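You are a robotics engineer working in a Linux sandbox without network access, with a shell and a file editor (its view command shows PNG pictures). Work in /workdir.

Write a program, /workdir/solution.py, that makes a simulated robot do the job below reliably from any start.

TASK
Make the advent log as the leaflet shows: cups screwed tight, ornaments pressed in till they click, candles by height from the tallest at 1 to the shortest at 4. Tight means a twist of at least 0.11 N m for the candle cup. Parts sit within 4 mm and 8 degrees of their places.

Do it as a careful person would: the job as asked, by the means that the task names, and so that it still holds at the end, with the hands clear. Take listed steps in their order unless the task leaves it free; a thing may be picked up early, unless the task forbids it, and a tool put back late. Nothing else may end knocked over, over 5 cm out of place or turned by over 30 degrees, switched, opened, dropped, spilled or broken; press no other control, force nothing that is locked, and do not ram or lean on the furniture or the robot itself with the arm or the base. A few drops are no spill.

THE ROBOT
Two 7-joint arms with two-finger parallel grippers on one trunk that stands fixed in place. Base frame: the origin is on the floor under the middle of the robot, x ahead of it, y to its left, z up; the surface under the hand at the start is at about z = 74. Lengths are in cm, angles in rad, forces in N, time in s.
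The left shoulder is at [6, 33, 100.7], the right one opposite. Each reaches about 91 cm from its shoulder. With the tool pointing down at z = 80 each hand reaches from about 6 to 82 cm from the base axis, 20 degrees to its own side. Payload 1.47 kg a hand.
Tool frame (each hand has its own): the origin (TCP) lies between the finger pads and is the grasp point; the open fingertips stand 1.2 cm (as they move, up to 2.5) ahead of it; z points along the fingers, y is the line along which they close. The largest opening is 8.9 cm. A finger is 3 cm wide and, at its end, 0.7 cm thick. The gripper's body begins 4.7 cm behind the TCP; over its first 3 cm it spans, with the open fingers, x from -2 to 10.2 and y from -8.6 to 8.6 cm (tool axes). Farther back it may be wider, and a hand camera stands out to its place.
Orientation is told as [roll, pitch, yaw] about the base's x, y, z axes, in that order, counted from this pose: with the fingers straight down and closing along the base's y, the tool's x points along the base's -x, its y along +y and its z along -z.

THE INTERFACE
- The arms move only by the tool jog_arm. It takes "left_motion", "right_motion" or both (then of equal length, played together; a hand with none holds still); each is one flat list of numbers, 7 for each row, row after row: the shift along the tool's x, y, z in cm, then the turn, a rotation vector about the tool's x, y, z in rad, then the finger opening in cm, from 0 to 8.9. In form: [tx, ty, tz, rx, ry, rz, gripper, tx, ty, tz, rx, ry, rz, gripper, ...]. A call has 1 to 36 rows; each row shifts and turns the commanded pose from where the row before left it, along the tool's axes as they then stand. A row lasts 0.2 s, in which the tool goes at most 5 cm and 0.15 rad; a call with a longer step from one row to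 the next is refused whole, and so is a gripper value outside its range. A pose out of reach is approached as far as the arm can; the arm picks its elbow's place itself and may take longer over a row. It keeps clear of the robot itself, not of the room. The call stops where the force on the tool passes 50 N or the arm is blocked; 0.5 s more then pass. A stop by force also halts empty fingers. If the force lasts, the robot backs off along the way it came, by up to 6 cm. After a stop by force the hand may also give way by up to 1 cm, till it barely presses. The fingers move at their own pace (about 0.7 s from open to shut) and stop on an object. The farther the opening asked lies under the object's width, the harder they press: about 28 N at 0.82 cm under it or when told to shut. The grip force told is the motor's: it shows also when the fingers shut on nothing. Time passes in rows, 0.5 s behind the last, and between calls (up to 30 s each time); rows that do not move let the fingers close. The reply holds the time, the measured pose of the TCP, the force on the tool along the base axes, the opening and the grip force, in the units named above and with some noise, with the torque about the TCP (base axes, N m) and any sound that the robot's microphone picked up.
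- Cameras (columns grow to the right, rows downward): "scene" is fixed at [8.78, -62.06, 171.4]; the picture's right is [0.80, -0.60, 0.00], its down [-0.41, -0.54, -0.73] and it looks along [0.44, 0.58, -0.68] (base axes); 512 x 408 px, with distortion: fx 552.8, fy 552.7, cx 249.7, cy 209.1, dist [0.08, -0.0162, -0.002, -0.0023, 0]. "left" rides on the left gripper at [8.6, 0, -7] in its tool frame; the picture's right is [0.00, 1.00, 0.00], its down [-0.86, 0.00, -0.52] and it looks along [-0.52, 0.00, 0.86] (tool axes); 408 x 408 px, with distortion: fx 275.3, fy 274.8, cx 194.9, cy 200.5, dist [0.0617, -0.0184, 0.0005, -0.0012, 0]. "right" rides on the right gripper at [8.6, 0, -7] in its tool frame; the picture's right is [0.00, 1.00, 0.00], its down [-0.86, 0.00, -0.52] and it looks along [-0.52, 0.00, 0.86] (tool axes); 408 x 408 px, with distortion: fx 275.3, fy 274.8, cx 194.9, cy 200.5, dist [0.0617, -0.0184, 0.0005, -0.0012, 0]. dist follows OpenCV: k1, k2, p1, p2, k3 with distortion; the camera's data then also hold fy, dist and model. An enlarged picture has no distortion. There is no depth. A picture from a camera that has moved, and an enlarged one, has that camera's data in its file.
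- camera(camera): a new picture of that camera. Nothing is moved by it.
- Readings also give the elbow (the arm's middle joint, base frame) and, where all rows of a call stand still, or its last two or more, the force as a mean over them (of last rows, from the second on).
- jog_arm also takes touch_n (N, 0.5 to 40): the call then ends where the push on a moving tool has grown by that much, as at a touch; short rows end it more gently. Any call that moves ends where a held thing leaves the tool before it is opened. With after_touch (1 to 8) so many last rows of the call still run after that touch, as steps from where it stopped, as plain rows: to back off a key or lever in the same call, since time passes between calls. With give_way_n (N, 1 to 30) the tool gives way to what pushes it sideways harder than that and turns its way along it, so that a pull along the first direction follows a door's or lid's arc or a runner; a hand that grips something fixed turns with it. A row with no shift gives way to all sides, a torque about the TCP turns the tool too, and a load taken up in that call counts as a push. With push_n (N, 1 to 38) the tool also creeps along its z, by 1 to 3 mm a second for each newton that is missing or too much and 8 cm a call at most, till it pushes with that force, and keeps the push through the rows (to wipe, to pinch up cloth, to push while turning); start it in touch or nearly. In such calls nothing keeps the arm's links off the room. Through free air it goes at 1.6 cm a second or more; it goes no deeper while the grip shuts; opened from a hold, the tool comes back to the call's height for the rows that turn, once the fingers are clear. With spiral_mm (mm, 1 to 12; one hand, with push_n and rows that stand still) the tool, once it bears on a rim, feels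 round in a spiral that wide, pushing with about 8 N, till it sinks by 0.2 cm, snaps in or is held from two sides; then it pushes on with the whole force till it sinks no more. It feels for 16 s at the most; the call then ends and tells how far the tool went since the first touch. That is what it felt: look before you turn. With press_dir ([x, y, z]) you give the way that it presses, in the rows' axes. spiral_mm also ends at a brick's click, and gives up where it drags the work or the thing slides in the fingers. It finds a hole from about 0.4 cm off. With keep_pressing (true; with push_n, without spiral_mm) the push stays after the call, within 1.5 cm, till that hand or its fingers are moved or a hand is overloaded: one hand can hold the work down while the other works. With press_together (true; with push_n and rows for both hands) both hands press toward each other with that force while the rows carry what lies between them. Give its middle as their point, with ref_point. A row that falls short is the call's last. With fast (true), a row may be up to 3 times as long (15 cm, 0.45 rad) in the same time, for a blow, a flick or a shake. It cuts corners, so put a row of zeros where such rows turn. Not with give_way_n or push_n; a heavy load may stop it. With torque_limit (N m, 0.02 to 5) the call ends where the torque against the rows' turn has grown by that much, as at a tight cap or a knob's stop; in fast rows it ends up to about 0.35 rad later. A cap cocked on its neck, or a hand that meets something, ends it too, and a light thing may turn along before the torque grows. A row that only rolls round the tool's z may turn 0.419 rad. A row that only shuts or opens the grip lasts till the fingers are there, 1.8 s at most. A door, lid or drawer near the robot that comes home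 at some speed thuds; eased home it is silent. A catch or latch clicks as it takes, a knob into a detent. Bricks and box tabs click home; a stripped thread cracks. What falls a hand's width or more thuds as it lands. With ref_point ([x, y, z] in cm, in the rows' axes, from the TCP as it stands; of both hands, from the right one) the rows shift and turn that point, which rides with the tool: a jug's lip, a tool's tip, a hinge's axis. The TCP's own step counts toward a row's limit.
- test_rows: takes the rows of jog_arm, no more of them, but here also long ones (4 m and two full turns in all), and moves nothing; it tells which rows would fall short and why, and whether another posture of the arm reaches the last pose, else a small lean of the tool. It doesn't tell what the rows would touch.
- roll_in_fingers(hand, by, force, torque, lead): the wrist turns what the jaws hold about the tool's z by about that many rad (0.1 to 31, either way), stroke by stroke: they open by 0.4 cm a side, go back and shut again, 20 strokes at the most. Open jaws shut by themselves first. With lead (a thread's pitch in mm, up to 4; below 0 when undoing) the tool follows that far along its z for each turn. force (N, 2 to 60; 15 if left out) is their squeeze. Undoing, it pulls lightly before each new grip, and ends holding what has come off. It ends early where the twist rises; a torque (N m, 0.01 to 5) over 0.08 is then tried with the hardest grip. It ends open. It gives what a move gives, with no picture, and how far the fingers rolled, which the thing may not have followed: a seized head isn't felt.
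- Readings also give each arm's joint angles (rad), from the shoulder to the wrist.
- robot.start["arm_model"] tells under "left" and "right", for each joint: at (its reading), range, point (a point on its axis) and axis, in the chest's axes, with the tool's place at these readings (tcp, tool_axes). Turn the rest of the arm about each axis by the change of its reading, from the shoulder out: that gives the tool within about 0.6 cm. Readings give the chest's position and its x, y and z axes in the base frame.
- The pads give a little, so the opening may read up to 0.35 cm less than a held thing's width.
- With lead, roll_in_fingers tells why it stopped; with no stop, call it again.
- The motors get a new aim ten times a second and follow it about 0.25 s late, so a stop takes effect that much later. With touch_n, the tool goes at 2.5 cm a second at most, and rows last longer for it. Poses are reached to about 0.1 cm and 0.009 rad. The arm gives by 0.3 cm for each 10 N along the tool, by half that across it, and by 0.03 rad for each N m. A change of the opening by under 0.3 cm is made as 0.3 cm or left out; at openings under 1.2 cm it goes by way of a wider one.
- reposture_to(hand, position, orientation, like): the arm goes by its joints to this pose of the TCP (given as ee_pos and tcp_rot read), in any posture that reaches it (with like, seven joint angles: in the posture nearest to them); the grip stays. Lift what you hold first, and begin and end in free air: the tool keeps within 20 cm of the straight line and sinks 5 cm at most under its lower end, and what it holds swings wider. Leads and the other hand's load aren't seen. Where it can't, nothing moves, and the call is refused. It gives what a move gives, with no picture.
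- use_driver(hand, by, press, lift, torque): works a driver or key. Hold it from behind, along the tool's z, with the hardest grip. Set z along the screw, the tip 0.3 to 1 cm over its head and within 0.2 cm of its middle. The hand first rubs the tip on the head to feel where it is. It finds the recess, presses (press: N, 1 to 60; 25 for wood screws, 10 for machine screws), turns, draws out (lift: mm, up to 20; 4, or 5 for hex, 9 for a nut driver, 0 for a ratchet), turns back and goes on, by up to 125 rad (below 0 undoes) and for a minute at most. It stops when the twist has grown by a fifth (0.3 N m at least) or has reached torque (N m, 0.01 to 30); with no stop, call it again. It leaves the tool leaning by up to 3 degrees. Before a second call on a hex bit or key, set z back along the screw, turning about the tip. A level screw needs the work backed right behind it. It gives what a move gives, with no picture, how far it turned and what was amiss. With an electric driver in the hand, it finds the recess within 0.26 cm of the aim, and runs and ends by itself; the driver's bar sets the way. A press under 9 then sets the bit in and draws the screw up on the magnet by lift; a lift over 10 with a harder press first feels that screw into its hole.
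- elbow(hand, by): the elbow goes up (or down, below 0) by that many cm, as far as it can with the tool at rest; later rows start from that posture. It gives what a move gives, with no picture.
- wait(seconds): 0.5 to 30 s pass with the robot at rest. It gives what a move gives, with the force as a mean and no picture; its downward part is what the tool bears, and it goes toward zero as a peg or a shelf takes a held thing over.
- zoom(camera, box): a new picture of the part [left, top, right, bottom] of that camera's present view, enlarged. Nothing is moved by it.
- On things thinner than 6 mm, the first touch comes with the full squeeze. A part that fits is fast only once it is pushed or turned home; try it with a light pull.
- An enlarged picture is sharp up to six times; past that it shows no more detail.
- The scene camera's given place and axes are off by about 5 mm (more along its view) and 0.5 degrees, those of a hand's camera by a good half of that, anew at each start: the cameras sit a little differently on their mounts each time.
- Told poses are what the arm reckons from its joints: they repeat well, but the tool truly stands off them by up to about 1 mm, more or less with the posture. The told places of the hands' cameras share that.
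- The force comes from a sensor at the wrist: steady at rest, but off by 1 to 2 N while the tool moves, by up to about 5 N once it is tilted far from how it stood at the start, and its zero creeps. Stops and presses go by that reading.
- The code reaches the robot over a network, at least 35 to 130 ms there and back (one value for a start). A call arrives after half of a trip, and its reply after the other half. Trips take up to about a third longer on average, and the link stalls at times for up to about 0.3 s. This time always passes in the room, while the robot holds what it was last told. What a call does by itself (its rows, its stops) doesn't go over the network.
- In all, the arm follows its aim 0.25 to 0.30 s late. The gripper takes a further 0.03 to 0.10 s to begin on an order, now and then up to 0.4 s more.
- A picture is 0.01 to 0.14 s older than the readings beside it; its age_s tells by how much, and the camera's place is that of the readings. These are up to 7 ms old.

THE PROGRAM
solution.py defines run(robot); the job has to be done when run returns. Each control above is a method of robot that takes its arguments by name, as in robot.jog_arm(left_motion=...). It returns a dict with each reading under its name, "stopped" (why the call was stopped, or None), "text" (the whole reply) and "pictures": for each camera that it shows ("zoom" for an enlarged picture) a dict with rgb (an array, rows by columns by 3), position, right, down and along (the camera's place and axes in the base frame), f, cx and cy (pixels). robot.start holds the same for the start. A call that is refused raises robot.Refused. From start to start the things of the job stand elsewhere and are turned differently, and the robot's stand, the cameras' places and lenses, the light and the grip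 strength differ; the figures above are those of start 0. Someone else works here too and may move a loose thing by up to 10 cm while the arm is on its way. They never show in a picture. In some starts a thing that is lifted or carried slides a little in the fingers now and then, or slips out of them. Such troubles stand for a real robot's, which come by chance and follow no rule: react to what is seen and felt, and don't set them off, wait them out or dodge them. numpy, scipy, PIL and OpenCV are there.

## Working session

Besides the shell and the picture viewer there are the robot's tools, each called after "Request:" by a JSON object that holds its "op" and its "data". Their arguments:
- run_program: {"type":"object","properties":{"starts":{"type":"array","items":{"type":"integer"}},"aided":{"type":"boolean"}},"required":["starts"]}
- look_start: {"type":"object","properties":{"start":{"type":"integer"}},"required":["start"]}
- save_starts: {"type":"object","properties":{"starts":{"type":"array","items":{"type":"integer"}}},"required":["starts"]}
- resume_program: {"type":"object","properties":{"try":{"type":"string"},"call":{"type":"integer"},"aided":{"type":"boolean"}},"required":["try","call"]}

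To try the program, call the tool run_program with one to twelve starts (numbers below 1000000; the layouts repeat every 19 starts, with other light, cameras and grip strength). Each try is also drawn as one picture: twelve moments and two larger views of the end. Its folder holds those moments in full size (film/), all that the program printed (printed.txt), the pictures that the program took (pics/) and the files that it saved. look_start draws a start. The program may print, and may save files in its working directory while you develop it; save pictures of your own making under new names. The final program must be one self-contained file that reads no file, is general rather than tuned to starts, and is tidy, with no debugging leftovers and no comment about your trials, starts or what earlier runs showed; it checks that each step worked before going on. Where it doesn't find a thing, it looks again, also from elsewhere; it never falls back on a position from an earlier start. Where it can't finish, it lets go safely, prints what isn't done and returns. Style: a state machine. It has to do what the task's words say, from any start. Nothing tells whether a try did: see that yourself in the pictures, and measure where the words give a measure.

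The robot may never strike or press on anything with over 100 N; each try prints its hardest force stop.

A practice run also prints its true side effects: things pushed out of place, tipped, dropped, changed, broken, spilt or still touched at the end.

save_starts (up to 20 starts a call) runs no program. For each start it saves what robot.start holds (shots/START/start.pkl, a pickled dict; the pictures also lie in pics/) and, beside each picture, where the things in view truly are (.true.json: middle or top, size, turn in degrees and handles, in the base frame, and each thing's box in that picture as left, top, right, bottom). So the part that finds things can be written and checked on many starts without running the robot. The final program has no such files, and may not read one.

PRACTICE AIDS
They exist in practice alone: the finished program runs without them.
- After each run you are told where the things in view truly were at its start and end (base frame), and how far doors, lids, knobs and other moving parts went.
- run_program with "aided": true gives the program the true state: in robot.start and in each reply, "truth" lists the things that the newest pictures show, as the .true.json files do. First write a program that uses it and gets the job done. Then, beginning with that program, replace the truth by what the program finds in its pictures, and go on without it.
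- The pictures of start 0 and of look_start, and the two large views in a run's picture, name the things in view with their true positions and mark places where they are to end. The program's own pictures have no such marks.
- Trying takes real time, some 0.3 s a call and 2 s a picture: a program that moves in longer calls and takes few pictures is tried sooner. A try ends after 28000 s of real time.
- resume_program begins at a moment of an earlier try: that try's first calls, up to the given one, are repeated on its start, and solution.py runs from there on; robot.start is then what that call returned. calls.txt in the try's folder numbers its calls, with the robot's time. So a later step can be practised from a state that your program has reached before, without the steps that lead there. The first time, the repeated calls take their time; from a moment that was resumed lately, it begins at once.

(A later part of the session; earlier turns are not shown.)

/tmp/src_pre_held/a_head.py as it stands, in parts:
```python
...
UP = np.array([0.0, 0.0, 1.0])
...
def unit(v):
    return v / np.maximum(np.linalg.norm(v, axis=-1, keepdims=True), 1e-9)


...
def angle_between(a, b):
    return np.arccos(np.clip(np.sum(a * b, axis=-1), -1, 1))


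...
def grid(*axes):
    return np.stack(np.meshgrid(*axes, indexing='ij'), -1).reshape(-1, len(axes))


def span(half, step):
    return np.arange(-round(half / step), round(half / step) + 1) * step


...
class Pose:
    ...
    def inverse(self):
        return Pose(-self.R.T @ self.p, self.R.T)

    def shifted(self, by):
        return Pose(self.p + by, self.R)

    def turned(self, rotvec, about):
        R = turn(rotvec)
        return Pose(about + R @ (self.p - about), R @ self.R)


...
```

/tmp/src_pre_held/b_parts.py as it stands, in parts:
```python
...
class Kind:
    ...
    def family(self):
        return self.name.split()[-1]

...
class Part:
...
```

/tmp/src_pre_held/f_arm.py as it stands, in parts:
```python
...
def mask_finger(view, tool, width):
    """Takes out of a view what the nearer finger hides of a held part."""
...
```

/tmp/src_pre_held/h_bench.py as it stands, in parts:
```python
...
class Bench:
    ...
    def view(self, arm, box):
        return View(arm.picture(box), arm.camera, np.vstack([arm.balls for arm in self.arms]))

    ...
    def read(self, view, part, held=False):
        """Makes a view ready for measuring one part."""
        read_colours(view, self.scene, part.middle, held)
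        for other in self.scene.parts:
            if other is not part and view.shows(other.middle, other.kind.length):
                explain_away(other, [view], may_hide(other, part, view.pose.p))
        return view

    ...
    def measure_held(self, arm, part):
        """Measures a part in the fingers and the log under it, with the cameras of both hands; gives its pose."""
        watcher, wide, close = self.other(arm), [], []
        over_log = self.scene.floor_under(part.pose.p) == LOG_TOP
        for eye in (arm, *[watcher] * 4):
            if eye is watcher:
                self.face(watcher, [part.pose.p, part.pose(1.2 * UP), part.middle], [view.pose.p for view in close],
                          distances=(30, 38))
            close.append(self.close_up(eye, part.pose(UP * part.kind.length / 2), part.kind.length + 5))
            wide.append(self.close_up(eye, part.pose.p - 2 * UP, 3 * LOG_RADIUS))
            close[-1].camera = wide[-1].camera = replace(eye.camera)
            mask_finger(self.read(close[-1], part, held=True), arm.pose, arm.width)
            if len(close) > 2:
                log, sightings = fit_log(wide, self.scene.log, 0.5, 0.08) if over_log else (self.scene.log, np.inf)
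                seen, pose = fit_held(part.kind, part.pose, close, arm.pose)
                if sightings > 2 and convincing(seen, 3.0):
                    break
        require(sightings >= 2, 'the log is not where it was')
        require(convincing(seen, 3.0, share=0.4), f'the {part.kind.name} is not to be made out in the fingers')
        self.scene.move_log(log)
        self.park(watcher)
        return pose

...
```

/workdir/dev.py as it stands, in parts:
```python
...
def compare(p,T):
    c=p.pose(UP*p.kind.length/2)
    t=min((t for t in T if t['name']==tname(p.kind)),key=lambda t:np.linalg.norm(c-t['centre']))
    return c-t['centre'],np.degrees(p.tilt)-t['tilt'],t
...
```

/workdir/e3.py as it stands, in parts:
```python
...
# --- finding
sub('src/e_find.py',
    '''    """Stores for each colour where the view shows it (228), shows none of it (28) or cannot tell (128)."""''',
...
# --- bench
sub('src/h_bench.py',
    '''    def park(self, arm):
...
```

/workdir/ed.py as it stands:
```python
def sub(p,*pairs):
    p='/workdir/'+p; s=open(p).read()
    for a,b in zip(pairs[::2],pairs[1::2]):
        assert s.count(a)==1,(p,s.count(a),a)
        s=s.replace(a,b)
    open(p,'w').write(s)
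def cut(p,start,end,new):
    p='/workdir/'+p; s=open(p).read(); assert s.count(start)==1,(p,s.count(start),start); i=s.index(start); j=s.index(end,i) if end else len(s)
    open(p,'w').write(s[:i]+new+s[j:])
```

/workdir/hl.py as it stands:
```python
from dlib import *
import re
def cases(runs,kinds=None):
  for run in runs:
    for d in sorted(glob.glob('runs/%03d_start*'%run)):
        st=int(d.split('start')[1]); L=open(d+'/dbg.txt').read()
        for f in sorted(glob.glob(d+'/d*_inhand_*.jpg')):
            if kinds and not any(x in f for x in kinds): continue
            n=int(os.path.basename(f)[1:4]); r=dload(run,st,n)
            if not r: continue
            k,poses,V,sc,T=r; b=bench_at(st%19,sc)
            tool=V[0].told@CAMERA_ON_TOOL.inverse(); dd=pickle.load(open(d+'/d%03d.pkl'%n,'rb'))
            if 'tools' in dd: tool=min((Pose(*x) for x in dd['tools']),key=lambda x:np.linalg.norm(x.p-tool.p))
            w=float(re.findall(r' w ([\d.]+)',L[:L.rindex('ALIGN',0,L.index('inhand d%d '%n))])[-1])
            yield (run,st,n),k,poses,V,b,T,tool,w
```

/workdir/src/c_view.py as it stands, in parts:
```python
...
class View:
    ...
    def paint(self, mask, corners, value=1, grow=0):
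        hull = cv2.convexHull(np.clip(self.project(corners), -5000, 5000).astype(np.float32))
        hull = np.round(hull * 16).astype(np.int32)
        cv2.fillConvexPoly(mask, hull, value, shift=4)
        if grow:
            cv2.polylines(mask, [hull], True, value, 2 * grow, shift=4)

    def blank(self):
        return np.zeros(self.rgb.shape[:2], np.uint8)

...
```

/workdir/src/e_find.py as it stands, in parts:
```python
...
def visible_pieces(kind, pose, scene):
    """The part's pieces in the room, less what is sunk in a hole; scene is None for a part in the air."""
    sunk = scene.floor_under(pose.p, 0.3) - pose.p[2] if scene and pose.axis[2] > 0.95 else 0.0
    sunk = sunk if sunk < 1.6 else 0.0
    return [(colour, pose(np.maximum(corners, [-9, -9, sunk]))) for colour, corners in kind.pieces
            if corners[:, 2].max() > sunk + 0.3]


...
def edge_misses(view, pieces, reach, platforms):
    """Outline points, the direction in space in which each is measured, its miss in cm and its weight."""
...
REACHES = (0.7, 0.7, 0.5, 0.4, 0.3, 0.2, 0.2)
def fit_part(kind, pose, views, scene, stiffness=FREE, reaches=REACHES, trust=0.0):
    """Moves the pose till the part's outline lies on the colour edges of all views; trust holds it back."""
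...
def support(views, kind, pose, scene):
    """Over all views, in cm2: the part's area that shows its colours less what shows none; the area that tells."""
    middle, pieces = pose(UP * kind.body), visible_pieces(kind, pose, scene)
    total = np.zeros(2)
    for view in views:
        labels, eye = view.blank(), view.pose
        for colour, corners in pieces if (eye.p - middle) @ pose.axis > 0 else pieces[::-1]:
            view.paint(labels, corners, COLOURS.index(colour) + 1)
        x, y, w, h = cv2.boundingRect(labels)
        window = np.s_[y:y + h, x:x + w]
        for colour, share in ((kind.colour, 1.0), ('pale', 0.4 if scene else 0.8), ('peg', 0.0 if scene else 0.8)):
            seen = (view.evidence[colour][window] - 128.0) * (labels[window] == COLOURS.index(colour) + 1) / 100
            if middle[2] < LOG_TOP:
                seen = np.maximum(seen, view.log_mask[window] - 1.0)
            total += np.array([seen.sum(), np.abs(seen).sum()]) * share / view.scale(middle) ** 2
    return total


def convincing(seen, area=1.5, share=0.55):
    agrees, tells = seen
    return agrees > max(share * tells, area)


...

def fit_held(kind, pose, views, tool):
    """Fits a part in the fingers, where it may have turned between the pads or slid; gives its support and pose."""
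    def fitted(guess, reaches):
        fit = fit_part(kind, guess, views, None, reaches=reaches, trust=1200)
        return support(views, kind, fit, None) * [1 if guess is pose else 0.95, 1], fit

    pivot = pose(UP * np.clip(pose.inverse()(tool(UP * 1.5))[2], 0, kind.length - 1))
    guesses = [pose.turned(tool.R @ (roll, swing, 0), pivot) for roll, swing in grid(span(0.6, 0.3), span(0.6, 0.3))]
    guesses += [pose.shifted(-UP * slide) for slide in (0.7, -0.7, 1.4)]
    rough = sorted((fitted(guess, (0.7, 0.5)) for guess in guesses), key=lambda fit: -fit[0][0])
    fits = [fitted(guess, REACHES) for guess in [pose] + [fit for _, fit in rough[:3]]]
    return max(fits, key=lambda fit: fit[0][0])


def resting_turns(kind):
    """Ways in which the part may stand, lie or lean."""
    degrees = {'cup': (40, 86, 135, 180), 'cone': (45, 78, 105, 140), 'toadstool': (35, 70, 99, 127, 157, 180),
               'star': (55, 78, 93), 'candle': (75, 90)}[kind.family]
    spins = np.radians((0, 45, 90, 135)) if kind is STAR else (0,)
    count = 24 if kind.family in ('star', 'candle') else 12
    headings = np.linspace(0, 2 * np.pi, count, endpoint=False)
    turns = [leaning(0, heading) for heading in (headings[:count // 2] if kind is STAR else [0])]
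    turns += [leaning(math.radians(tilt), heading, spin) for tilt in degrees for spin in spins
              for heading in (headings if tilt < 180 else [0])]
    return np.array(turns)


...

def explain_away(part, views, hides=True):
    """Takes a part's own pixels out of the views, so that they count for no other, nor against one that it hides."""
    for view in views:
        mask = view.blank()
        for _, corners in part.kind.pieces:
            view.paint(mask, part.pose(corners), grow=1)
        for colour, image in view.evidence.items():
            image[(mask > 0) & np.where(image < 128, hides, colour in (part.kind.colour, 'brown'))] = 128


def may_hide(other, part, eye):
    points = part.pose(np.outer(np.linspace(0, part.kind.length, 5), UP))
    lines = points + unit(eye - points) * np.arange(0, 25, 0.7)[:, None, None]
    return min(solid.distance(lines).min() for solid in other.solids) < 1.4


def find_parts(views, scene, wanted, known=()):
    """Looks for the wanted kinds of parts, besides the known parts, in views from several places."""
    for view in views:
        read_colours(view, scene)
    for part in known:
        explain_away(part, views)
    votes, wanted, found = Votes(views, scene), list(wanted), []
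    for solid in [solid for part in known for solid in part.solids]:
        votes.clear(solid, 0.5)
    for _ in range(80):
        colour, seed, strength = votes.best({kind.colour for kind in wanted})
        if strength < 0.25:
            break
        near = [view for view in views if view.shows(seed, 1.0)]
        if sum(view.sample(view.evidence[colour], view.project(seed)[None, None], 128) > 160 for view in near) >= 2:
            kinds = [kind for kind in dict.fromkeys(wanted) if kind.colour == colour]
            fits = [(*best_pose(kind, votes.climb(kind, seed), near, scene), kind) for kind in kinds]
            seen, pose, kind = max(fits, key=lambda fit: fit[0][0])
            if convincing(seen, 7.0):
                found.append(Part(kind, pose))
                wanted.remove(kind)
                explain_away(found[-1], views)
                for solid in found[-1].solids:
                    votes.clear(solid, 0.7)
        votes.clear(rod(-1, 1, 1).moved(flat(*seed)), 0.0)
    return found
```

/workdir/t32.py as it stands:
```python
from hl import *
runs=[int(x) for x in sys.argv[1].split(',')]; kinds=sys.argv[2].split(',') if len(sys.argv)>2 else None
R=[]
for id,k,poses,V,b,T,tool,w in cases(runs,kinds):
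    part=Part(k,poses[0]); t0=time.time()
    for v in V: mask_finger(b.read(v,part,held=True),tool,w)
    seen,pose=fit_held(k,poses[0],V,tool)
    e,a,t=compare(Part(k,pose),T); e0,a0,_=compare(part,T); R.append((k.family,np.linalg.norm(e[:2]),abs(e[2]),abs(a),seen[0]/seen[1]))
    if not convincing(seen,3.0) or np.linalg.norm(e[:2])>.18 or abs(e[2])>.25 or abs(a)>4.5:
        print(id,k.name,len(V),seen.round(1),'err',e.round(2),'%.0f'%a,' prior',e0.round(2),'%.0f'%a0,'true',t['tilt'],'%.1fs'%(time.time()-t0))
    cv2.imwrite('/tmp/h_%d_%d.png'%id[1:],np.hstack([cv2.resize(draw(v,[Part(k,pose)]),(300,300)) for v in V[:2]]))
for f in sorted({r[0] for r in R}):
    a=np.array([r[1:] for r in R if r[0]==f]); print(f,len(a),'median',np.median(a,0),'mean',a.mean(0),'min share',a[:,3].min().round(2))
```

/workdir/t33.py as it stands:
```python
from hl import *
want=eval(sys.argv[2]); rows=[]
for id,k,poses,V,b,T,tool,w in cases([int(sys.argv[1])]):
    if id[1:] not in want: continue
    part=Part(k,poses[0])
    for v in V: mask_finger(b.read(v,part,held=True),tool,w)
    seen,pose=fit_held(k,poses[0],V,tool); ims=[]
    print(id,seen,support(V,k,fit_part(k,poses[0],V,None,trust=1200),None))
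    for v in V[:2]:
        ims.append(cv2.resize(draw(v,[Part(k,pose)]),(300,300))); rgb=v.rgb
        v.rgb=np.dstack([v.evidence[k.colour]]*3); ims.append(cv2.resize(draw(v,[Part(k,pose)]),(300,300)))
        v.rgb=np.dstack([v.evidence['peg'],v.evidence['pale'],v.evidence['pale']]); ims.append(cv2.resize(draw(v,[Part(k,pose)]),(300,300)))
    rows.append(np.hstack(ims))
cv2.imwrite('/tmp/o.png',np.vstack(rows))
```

View /tmp/o.png

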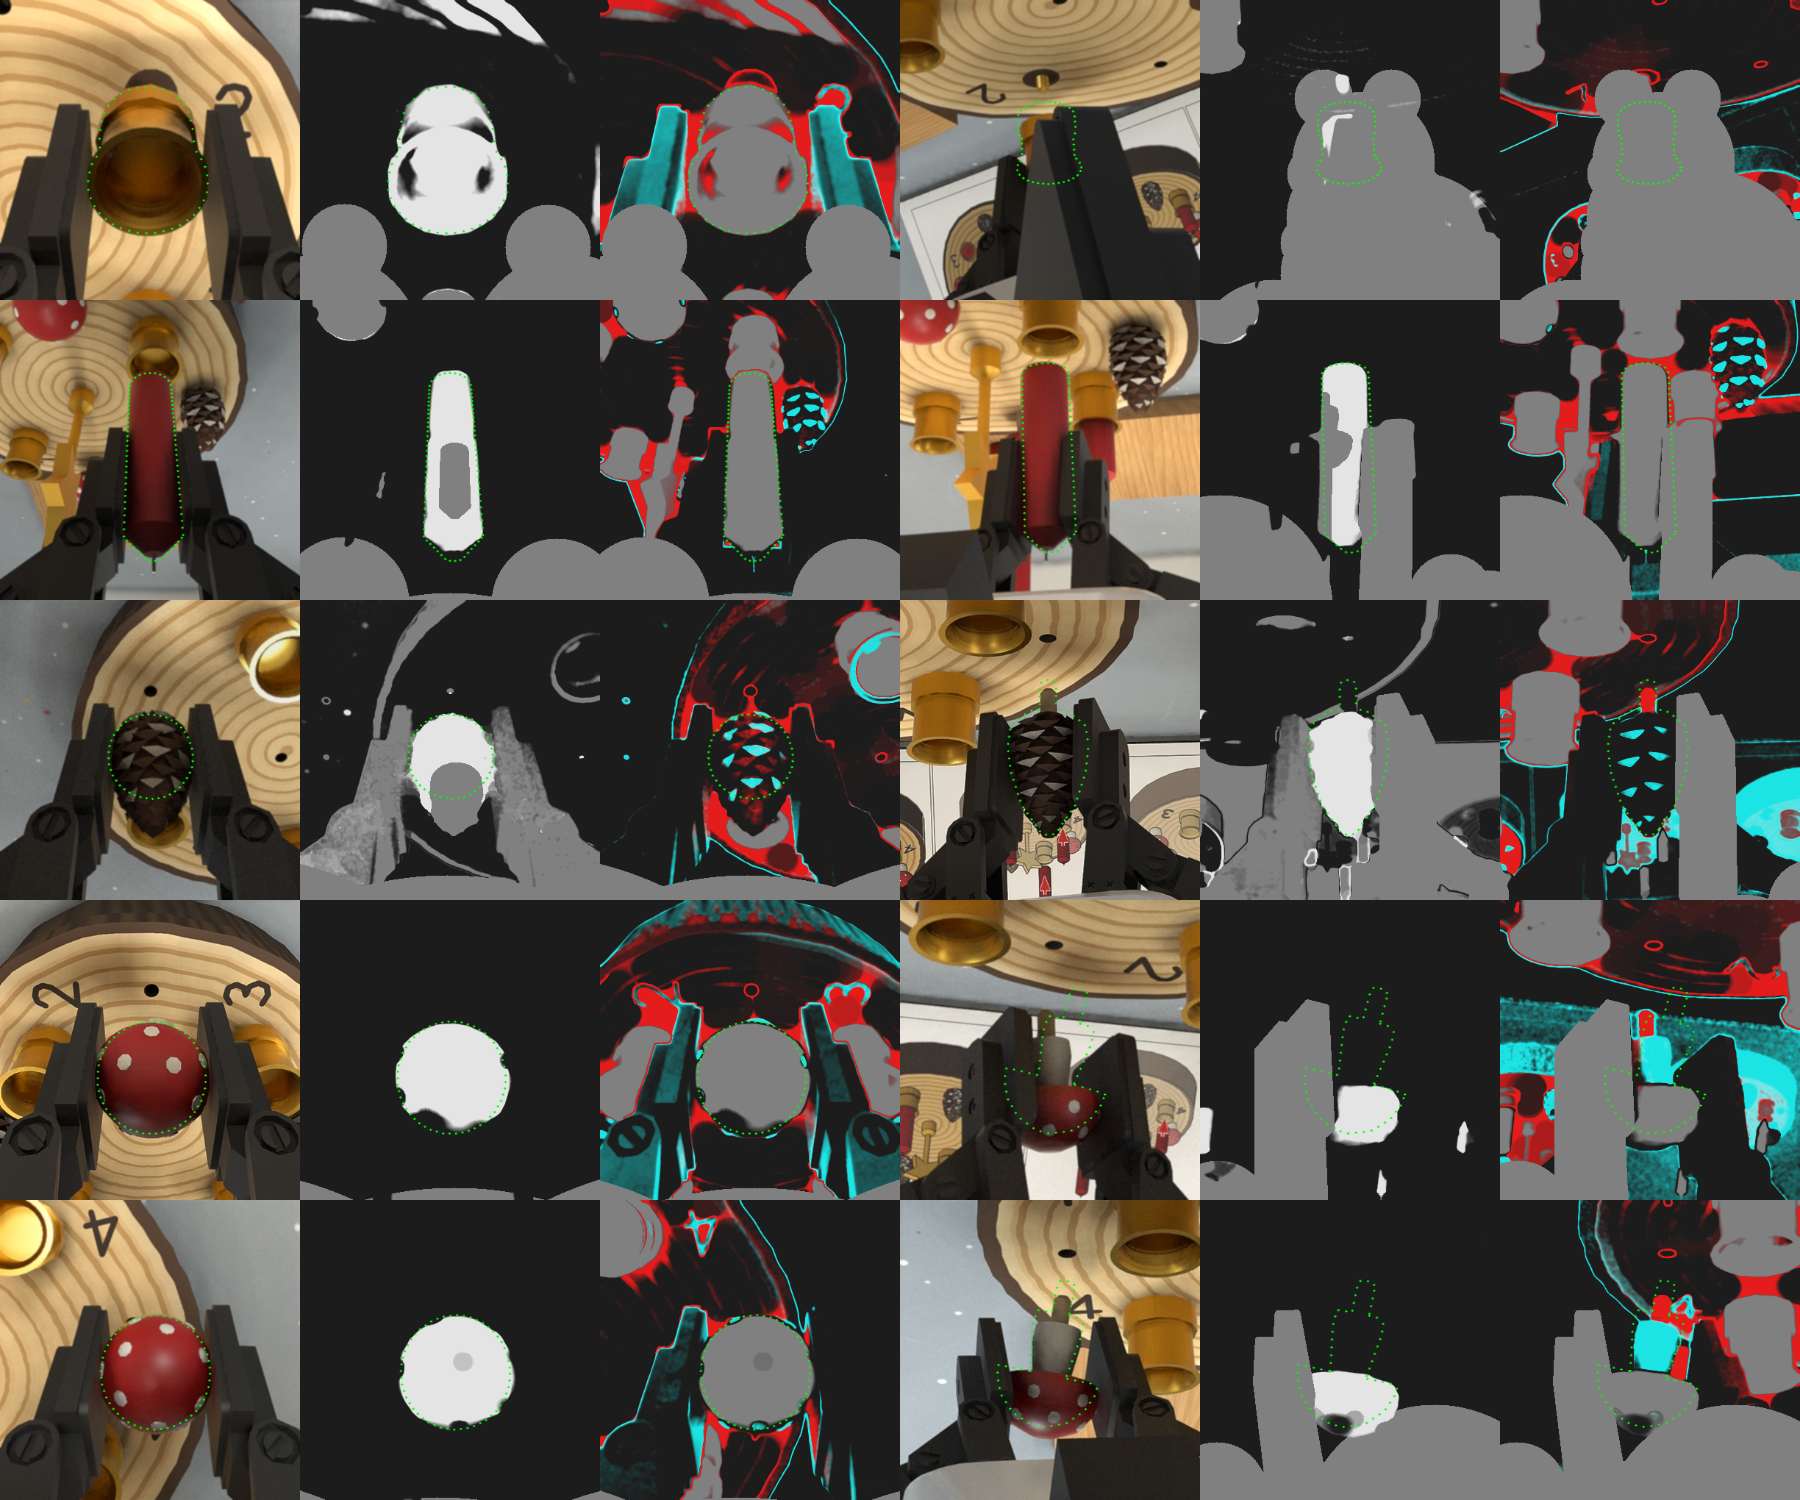

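```bash
cd /workdir && python3 - <<'E'
from ed import *
cut('src/e_find.py',"def explain_away(","def may_hide",'''def silhouette(view, part):
    mask = view.blank()
    for _, corners in part.kind.pieces:
        view.paint(mask, part.pose(corners), grow=1)
    return mask > 0


def explain_away(part, view, in_front=None):
    """Takes a part's own pixels out of a view, so that they count for no other, nor against one that it hides.

    A part that is known to be in front of it keeps its pixels."""
    mask = silhouette(view, part) & ~silhouette(view, in_front) if in_front else silhouette(view, part)
    for colour, image in view.evidence.items():
        image[mask & np.where(image < 128, not in_front, colour in (part.kind.colour, 'brown'))] = 128


''')
sub('src/e_find.py',"""    for part in known:
        explain_away(part, views)
""","""        for part in known:
            explain_away(part, view)
""","""                explain_away(found[-1], views)
""","""                for view in views:
                    explain_away(found[-1], view)
""")
sub('src/h_bench.py',"explain_away(other, [view], may_hide(other, part, view.pose.p))","explain_away(other, view, None if may_hide(other, part, view.pose.p) else part)")
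E
cat > t34.py <<'E'
from hl import *
C=[]
for id,k,poses,V,b,T,tool,w in cases([17,18]):
    part=Part(k,poses[0])
    for v in V:
        mask_finger(b.read(v,part,held=True),tool,w); v.rgb=np.broadcast_to(np.zeros(1,np.uint8),v.rgb.shape)
    C.append((id,k,poses[0],V,T,tool))
def edge_score(views,kind,pose):
    rows=np.vstack([edge_misses(v,visible_pieces(kind,pose,None),0.3,[]) for v in views])
    return 0
def variant(t_stay,t_move,margin,pen):
  def f(kind,pose,views,tool):
    def fitted(guess,reaches,trust):
        fit=fit_part(kind,guess,views,None,reaches=reaches,trust=trust)
        return support(views,kind,fit,None),fit
    def merit(fit):
        return fit[0][0]*(1-pen*angle_between(fit[1].axis,pose.axis))
    pivot = pose(UP * np.clip(pose.inverse()(tool(UP * 1.5))[2], 0, kind.length - 1))
    guesses = [pose.turned(tool.R @ (roll, swing, 0), pivot) for roll, swing in grid(span(0.4, 0.4), span(0.6, 0.3))]
    guesses += [pose.shifted(-UP * slide) for slide in (0.7, -0.7, 1.4)]
    rough=sorted((fitted(g,(1.0,0.7,0.7,.5),t_move) for g in guesses),key=merit)
    moved=max((fitted(fit,REACHES,t_move) for _,fit in rough[-3:]),key=merit)
    stay=fitted(pose,REACHES,t_stay)
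    return moved if merit(moved)>merit(stay)*(1+margin) else stay
  return f
for args in eval(sys.argv[1]):
    f=variant(*args); R=[]; bad=[]; t0=time.time()
    for id,k,p0,V,T,tool in C:
        seen,pose=f(k,p0,V,tool); e,a,t=compare(Part(k,pose),T); R.append((k.family,np.linalg.norm(e[:2]),abs(e[2]),abs(a),seen[0]/seen[1]))
        if np.linalg.norm(e[:2])>.22 or abs(e[2])>.25 or abs(a)>5: bad.append('%s%s %.2f %.2f %.0f'%(k.family[:4],id,np.linalg.norm(e[:2]),e[2],a))
    print(args,'%.2fs'%((time.time()-t0)/len(C)),bad)
    for fam in sorted({r[0] for r in R}):
        a=np.array([r[1:] for r in R if r[0]==fam]); print('   ',fam,'mean',a.mean(0),'min share',a[:,3].min().round(2))
E
(python3 t34.py "[(1200,100,.05,.1),(300,100,.04,.1)]" > /tmp/a.txt &); python3 t34.py "[(300,30,.03,.15),(100,100,.0,.15)]"; sleep 3; cat /tmp/a.txt
```

```text
(300, 30, 0.03, 0.15) 0.15s ['cand(17, 0, 57) 0.25 0.16 -4', 'cand(17, 0, 62) 0.33 0.10 6', 'cand(17, 0, 65) 0.23 0.21 5', 'cand(17, 0, 69) 0.38 -0.09 1', 'cand(17, 0, 72) 0.35 -0.12 0', 'cand(17, 0, 76) 0.24 0.14 6', 'cand(17, 0, 85) 0.39 -0.01 2', 'cand(17, 0, 88) 0.23 0.05 2', 'cand(17, 0, 94) 0.03 -0.05 5', 'cand(17, 0, 97) 0.24 -0.11 4', 'cone(17, 10, 22) 0.40 -0.38 1', 'toad(17, 10, 57) 0.23 -0.10 -0', 'toad(17, 10, 65) 0.22 -0.29 1', 'toad(17, 4, 39) 0.32 -0.12 -21']
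    candle mean [0.181 0.122 3.059 0.806] min share 0.66
    cone mean [0.102 0.083 2.379 0.884] min share 0.8
    cup mean [0.07  0.037 0.832 0.826] min share 0.65
    star mean [0.075 0.029 0.429 0.944] min share 0.93
    toadstool mean [0.089 0.058 1.612 0.8  ] min share 0.54
(100, 100, 0.0, 0.15) 0.16s ['cup(17, 0, 10) 0.21 -0.37 4', 'cand(17, 0, 53) 0.04 0.04 5', 'cand(17, 0, 69) 0.27 -0.11 1', 'cand(17, 0, 72) 0.38 -0.19 -0', 'cand(17, 0, 85) 0.39 -0.09 2', 'cone(17, 10, 22) 0.28 -0.22 4', 'cone(17, 10, 31) 0.27 -0.42 6', 'toad(17, 10, 42) 0.21 -0.28 0', 'toad(17, 10, 57) 0.36 -0.17 0', 'cone(17, 18, 23) 0.26 -0.16 1', 'toad(17, 4, 39) 0.33 -0.13 -22', 'toad(17, 4, 43) 0.17 -0.27 7']
    candle mean [0.139 0.128 2.207 0.821] min share 0.69
    cone mean [0.115 0.089 2.749 0.891] min share 0.79
    cup mean [0.076 0.048 0.96  0.829] min share 0.65
    star mean [0.078 0.044 0.557 0.947] min share 0.94
    toadstool mean [0.108 0.073 1.816 0.804] min share 0.54
(1200, 100, 0.05, 0.1) 0.15s ['cup(17, 0, 10) 0.21 -0.37 4', 'cand(17, 0, 53) 0.22 -0.00 1', 'cand(17, 0, 56) 0.32 0.00 5', 'cand(17, 0, 57) 0.26 0.10 -4', 'cand(17, 0, 58) 0.22 0.14 -4', 'cand(17, 0, 62) 0.40 0.04 3', 'cand(17, 0, 65) 0.34 0.02 3', 'cand(17, 0, 69) 0.40 -0.08 1', 'cand(17, 0, 72) 0.36 -0.10 1', 'cand(17, 0, 76) 0.35 0.03 6', 'cand(17, 0, 77) 0.29 -0.03 0', 'cand(17, 0, 85) 0.41 0.02 1', 'cand(17, 0, 88) 0.25 0.03 2', 'cone(17, 10, 22) 0.28 -0.22 4', 'cone(17, 10, 31) 0.27 -0.42 6', 'toad(17, 10, 57) 0.36 -0.17 0', 'toad(17, 10, 65) 0.24 -0.40 -0', 'toad(17, 4, 39) 0.33 -0.13 -22']
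    candle mean [0.234 0.067 2.537 0.797] min share 0.66
    cone mean [0.11  0.082 2.01  0.879] min share 0.79
    cup mean [0.073 0.044 0.762 0.822] min share 0.64
    star mean [0.078 0.032 0.347 0.938] min share 0.92
    toadstool mean [0.094 0.061 1.702 0.799] min share 0.54
(300, 100, 0.04, 0.1) 0.15s ['cup(17, 0, 10) 0.21 -0.37 4', 'cand(17, 0, 57) 0.25 0.16 -4', 'cand(17, 0, 62) 0.33 0.10 6', 'cand(17, 0, 65) 0.23 0.21 5', 'cand(17, 0, 69) 0.38 -0.09 1', 'cand(17, 0, 72) 0.35 -0.12 0', 'cand(17, 0, 76) 0.24 0.14 6', 'cand(17, 0, 85) 0.39 -0.01 2', 'cand(17, 0, 88) 0.23 0.05 2', 'cand(17, 0, 94) 0.03 -0.05 5', 'cone(17, 10, 22) 0.28 -0.22 4', 'cone(17, 10, 31) 0.27 -0.42 6', 'toad(17, 10, 57) 0.36 -0.17 0', 'toad(17, 10, 65) 0.22 -0.29 1', 'cone(17, 18, 23) 0.26 -0.16 1', 'toad(17, 4, 39) 0.33 -0.13 -22']
    candle mean [0.188 0.125 3.323 0.803] min share 0.66
    cone mean [0.116 0.095 2.574 0.885] min share 0.8
    cup mean [0.074 0.044 0.9   0.827] min share 0.65
    star mean [0.075 0.029 0.429 0.944] min share 0.93
    toadstool mean [0.094 0.061 1.613 0.8  ] min share 0.54
```

```bash
cd /workdir && python3 - <<'E'
s=open('t34.py').read()
s=s[:s.index('for args in eval')]+'''
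def doubt(kind,pose,views):
    rows=np.vstack([edge_misses(v,visible_pieces(kind,pose,None),0.2,[]) for v in views])
    J=np.c_[rows[:,3:6],np.cross(rows[:,:3]-pose.p,rows[:,3:6])]; w=rows[:,7]/(1+(rows[:,6]/.07)**2)
    C=np.linalg.inv(J.T@(J*w[:,None])+np.diag([10,10,10,50,50,50]))
    return np.sqrt(np.linalg.eigvalsh(C[:2,:2])[-1]), np.sqrt(np.linalg.eigvalsh(C[3:5,3:5])[-1])*57
f=variant(300,50,.04,.15); R=[]
for id,k,p0,V,T,tool in C:
    seen,pose=f(k,p0,V,tool); e,a,t=compare(Part(k,pose),T)
    R.append((*doubt(k,pose,V),k.family,id,np.linalg.norm(e[:2]),e[2],a,np.degrees(angle_between(unit(V[0].pose.p-pose.p),unit(V[1].pose.p-pose.p)))))
for r in sorted(R): print('%.3f %.1f %s %s  %.2f %.2f %.0f  ang %.0f'%r)
'''
open('t35.py','w').write(s)
E
python3 t35.py | awk 'NR<=60 && NR%4==0 || NR>60'
```

```text
0.026 1.0 cup (17, 6, 6)  0.09 -0.08 -0  ang 104
0.028 1.1 cup (17, 11, 3)  0.04 -0.02 1  ang 87
0.029 0.3 star (17, 11, 45)  0.12 0.01 0  ang 61
0.034 0.9 cup (17, 6, 10)  0.11 -0.03 1  ang 37
0.038 0.7 toadstool (17, 10, 38)  0.10 0.03 1  ang 103
0.040 0.9 candle (17, 0, 65)  0.23 0.21 5  ang 93
0.041 1.0 candle (17, 0, 76)  0.24 0.14 6  ang 93
0.043 0.8 candle (17, 11, 48)  0.10 -0.09 1  ang 98
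0.044 1.2 cup (17, 0, 10)  0.13 -0.24 3  ang 84
0.047 0.9 candle (17, 0, 59)  0.05 0.15 0  ang 80
0.049 1.8 candle (17, 0, 56)  0.11 0.10 2  ang 77
0.052 1.8 toadstool (17, 4, 46)  0.07 -0.01 -0  ang 37
0.053 0.8 toadstool (17, 6, 35)  0.11 -0.00 1  ang 100
0.059 1.0 toadstool (17, 11, 36)  0.14 -0.04 1  ang 83
0.062 0.9 toadstool (18, 6, 2)  0.07 0.00 0  ang 100
0.062 1.1 toadstool (18, 6, 6)  0.12 -0.03 0  ang 42
0.064 1.5 toadstool (17, 0, 30)  0.09 -0.06 3  ang 100
0.064 1.8 candle (17, 0, 88)  0.23 0.05 2  ang 26
0.065 1.0 toadstool (18, 11, 6)  0.13 -0.09 0  ang 82
0.065 1.4 cone (17, 6, 22)  0.14 0.04 4  ang 47
0.065 1.1 toadstool (17, 6, 38)  0.20 0.09 1  ang 42
0.066 3.1 toadstool (17, 10, 47)  0.04 0.03 -2  ang 102
0.067 1.0 cone (18, 11, 4)  0.05 0.01 2  ang 32
0.068 1.0 toadstool (17, 0, 28)  0.05 -0.01 1  ang 100
0.068 1.0 toadstool (18, 0, 2)  0.04 -0.08 1  ang 32
0.068 1.4 cone (17, 6, 28)  0.16 0.03 3  ang 52
0.069 2.8 cone (17, 10, 31)  0.33 -0.50 9  ang 67
0.070 1.1 toadstool (17, 4, 53)  0.02 -0.03 -4  ang 94
0.071 1.8 candle (17, 0, 69)  0.38 -0.09 1  ang 22
0.071 1.2 cone (17, 6, 31)  0.13 -0.10 1  ang 101
0.072 1.5 toadstool (17, 10, 61)  0.11 0.07 2  ang 45
0.072 1.9 candle (17, 0, 72)  0.35 -0.12 0  ang 22
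0.072 1.3 toadstool (17, 10, 65)  0.22 -0.29 1  ang 37
0.074 2.4 toadstool (17, 6, 45)  0.17 -0.02 -4  ang 91
0.075 1.4 cone (17, 11, 27)  0.06 0.01 2  ang 37
0.075 1.5 toadstool (17, 6, 46)  0.09 0.00 -2  ang 80
0.075 1.1 cone (18, 0, 4)  0.09 -0.12 3  ang 88
0.075 1.2 candle (17, 0, 53)  0.17 -0.01 5  ang 28
0.076 1.1 toadstool (18, 4, 3)  0.04 -0.02 1  ang 101
0.076 1.2 cone (17, 0, 24)  0.05 0.02 3  ang 50
0.077 1.5 cone (17, 11, 28)  0.08 -0.06 -1  ang 38
0.078 1.2 toadstool (17, 10, 57)  0.29 -0.14 0  ang 13
0.079 1.4 toadstool (17, 0, 35)  0.04 0.04 -0  ang 80
0.080 1.3 cone (17, 11, 23)  0.07 -0.00 3  ang 97
0.080 1.1 cone (17, 0, 20)  0.06 -0.09 2  ang 89
0.081 1.5 cone (17, 4, 22)  0.11 0.08 2  ang 78
0.084 1.8 cone (17, 10, 22)  0.53 -0.52 2  ang 67
0.088 1.6 cone (17, 10, 27)  0.07 0.05 0  ang 82
0.088 1.5 candle (17, 0, 85)  0.39 -0.01 2  ang 19
0.090 1.5 cone (18, 4, 6)  0.09 -0.06 4  ang 88
0.092 1.6 toadstool (17, 0, 45)  0.02 0.07 3  ang 72
0.095 1.8 toadstool (17, 4, 105)  0.03 -0.15 1  ang 63
0.097 1.9 toadstool (17, 6, 47)  0.08 -0.01 -2  ang 80
0.100 1.6 cone (17, 4, 26)  0.05 -0.20 4  ang 96
0.106 1.8 toadstool (18, 0, 6)  0.04 -0.00 2  ang 48
0.109 1.3 candle (17, 0, 91)  0.06 0.08 3  ang 67
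0.121 2.2 toadstool (17, 10, 60)  0.04 0.12 -0  ang 44
0.128 0.8 candle (17, 0, 97)  0.28 -0.17 4  ang 56
0.131 2.3 toadstool (17, 4, 39)  0.31 -0.12 -21  ang 106
0.132 2.0 toadstool (17, 0, 31)  0.33 -0.25 -19  ang 101
0.135 2.4 toadstool (17, 10, 53)  0.08 0.15 -0  ang 62
0.137 2.9 cup (17, 18, 15)  0.06 -0.01 2  ang 59
0.148 2.8 toadstool (17, 4, 43)  0.07 0.03 1  ang 62
0.167 1.4 candle (17, 0, 94)  0.03 -0.05 5  ang 67
0.196 3.7 cone (17, 18, 23)  0.53 -0.46 11  ang 69
```

```bash
cd /workdir && python3 - <<'E'
from ed import *
cut('src/e_find.py','def fit_held(','def resting_turns','''def fit_held(kind, pose, views, tool):
    """Fits a part in the fingers, where it may have turned between the pads or slid; gives its support and pose."""
    def fitted(guess, reaches, trust):
        fit = fit_part(kind, guess, views, None, reaches=reaches, trust=trust)
        return support(views, kind, fit, None), fit

    def merit(fit):
        return fit[0][0] * (1 - 0.15 * angle_between(fit[1].axis, pose.axis))

    pivot = pose(UP * np.clip(pose.inverse()(tool(UP * 1.5))[2], 0, kind.length - 1))
    guesses = [pose.turned(tool.R @ (roll, swing, 0), pivot) for roll, swing in grid(span(0.4, 0.4), span(0.6, 0.3))]
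    guesses += [pose.shifted(-UP * slide) for slide in (0.7, -0.7, 1.4)]
    rough = sorted((fitted(guess, (1.0, 0.7, 0.7, 0.5), 50) for guess in guesses), key=merit)
    moved, unmoved = max((fitted(fit, REACHES, 50) for _, fit in rough[-3:]), key=merit), fitted(pose, REACHES, 500)
    return moved if merit(moved) > 1.05 * merit(unmoved) else unmoved


''')
sub('src/h_bench.py',"""                if sightings > 2 and convincing(seen, 3.0):
""","""                if sightings > 2 and convincing(seen, 3.0) and np.linalg.norm(pose.p - part.pose.p) < 0.2:
""")
E
./build.sh dev; python3 t32.py 17,18 | tail -5; python3 sv.py runs/016_start2[0-5]
```

```text
2285 solution.py
candle 21 median [0.218 0.112 3.409 0.793] mean [0.202 0.113 3.169 0.801] min share 0.66
cone 18 median [0.079 0.075 2.293 0.872] mean [0.151 0.142 2.909 0.87 ] min share 0.8
cup 26 median [0.065 0.026 0.569 0.846] mean [0.07  0.039 0.805 0.825] min share 0.65
star 3 median [0.067 0.003 0.313 0.94 ] mean [0.077 0.019 0.408 0.942] min share 0.93
toadstool 42 median [0.069 0.047 1.095 0.798] mean [0.085 0.06  1.714 0.797] min share 0.54
runs/016_start20 13 boards 2 7.5 s
runs/016_start21 13 boards 2 7.8 s
runs/016_start22 13 boards 2 6.9 s
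runs/016_start23 13 boards 2 6.5 s
runs/016_start24 13 boards 2 6.6 s
runs/016_start25 13 boards 2 6.5 s
```

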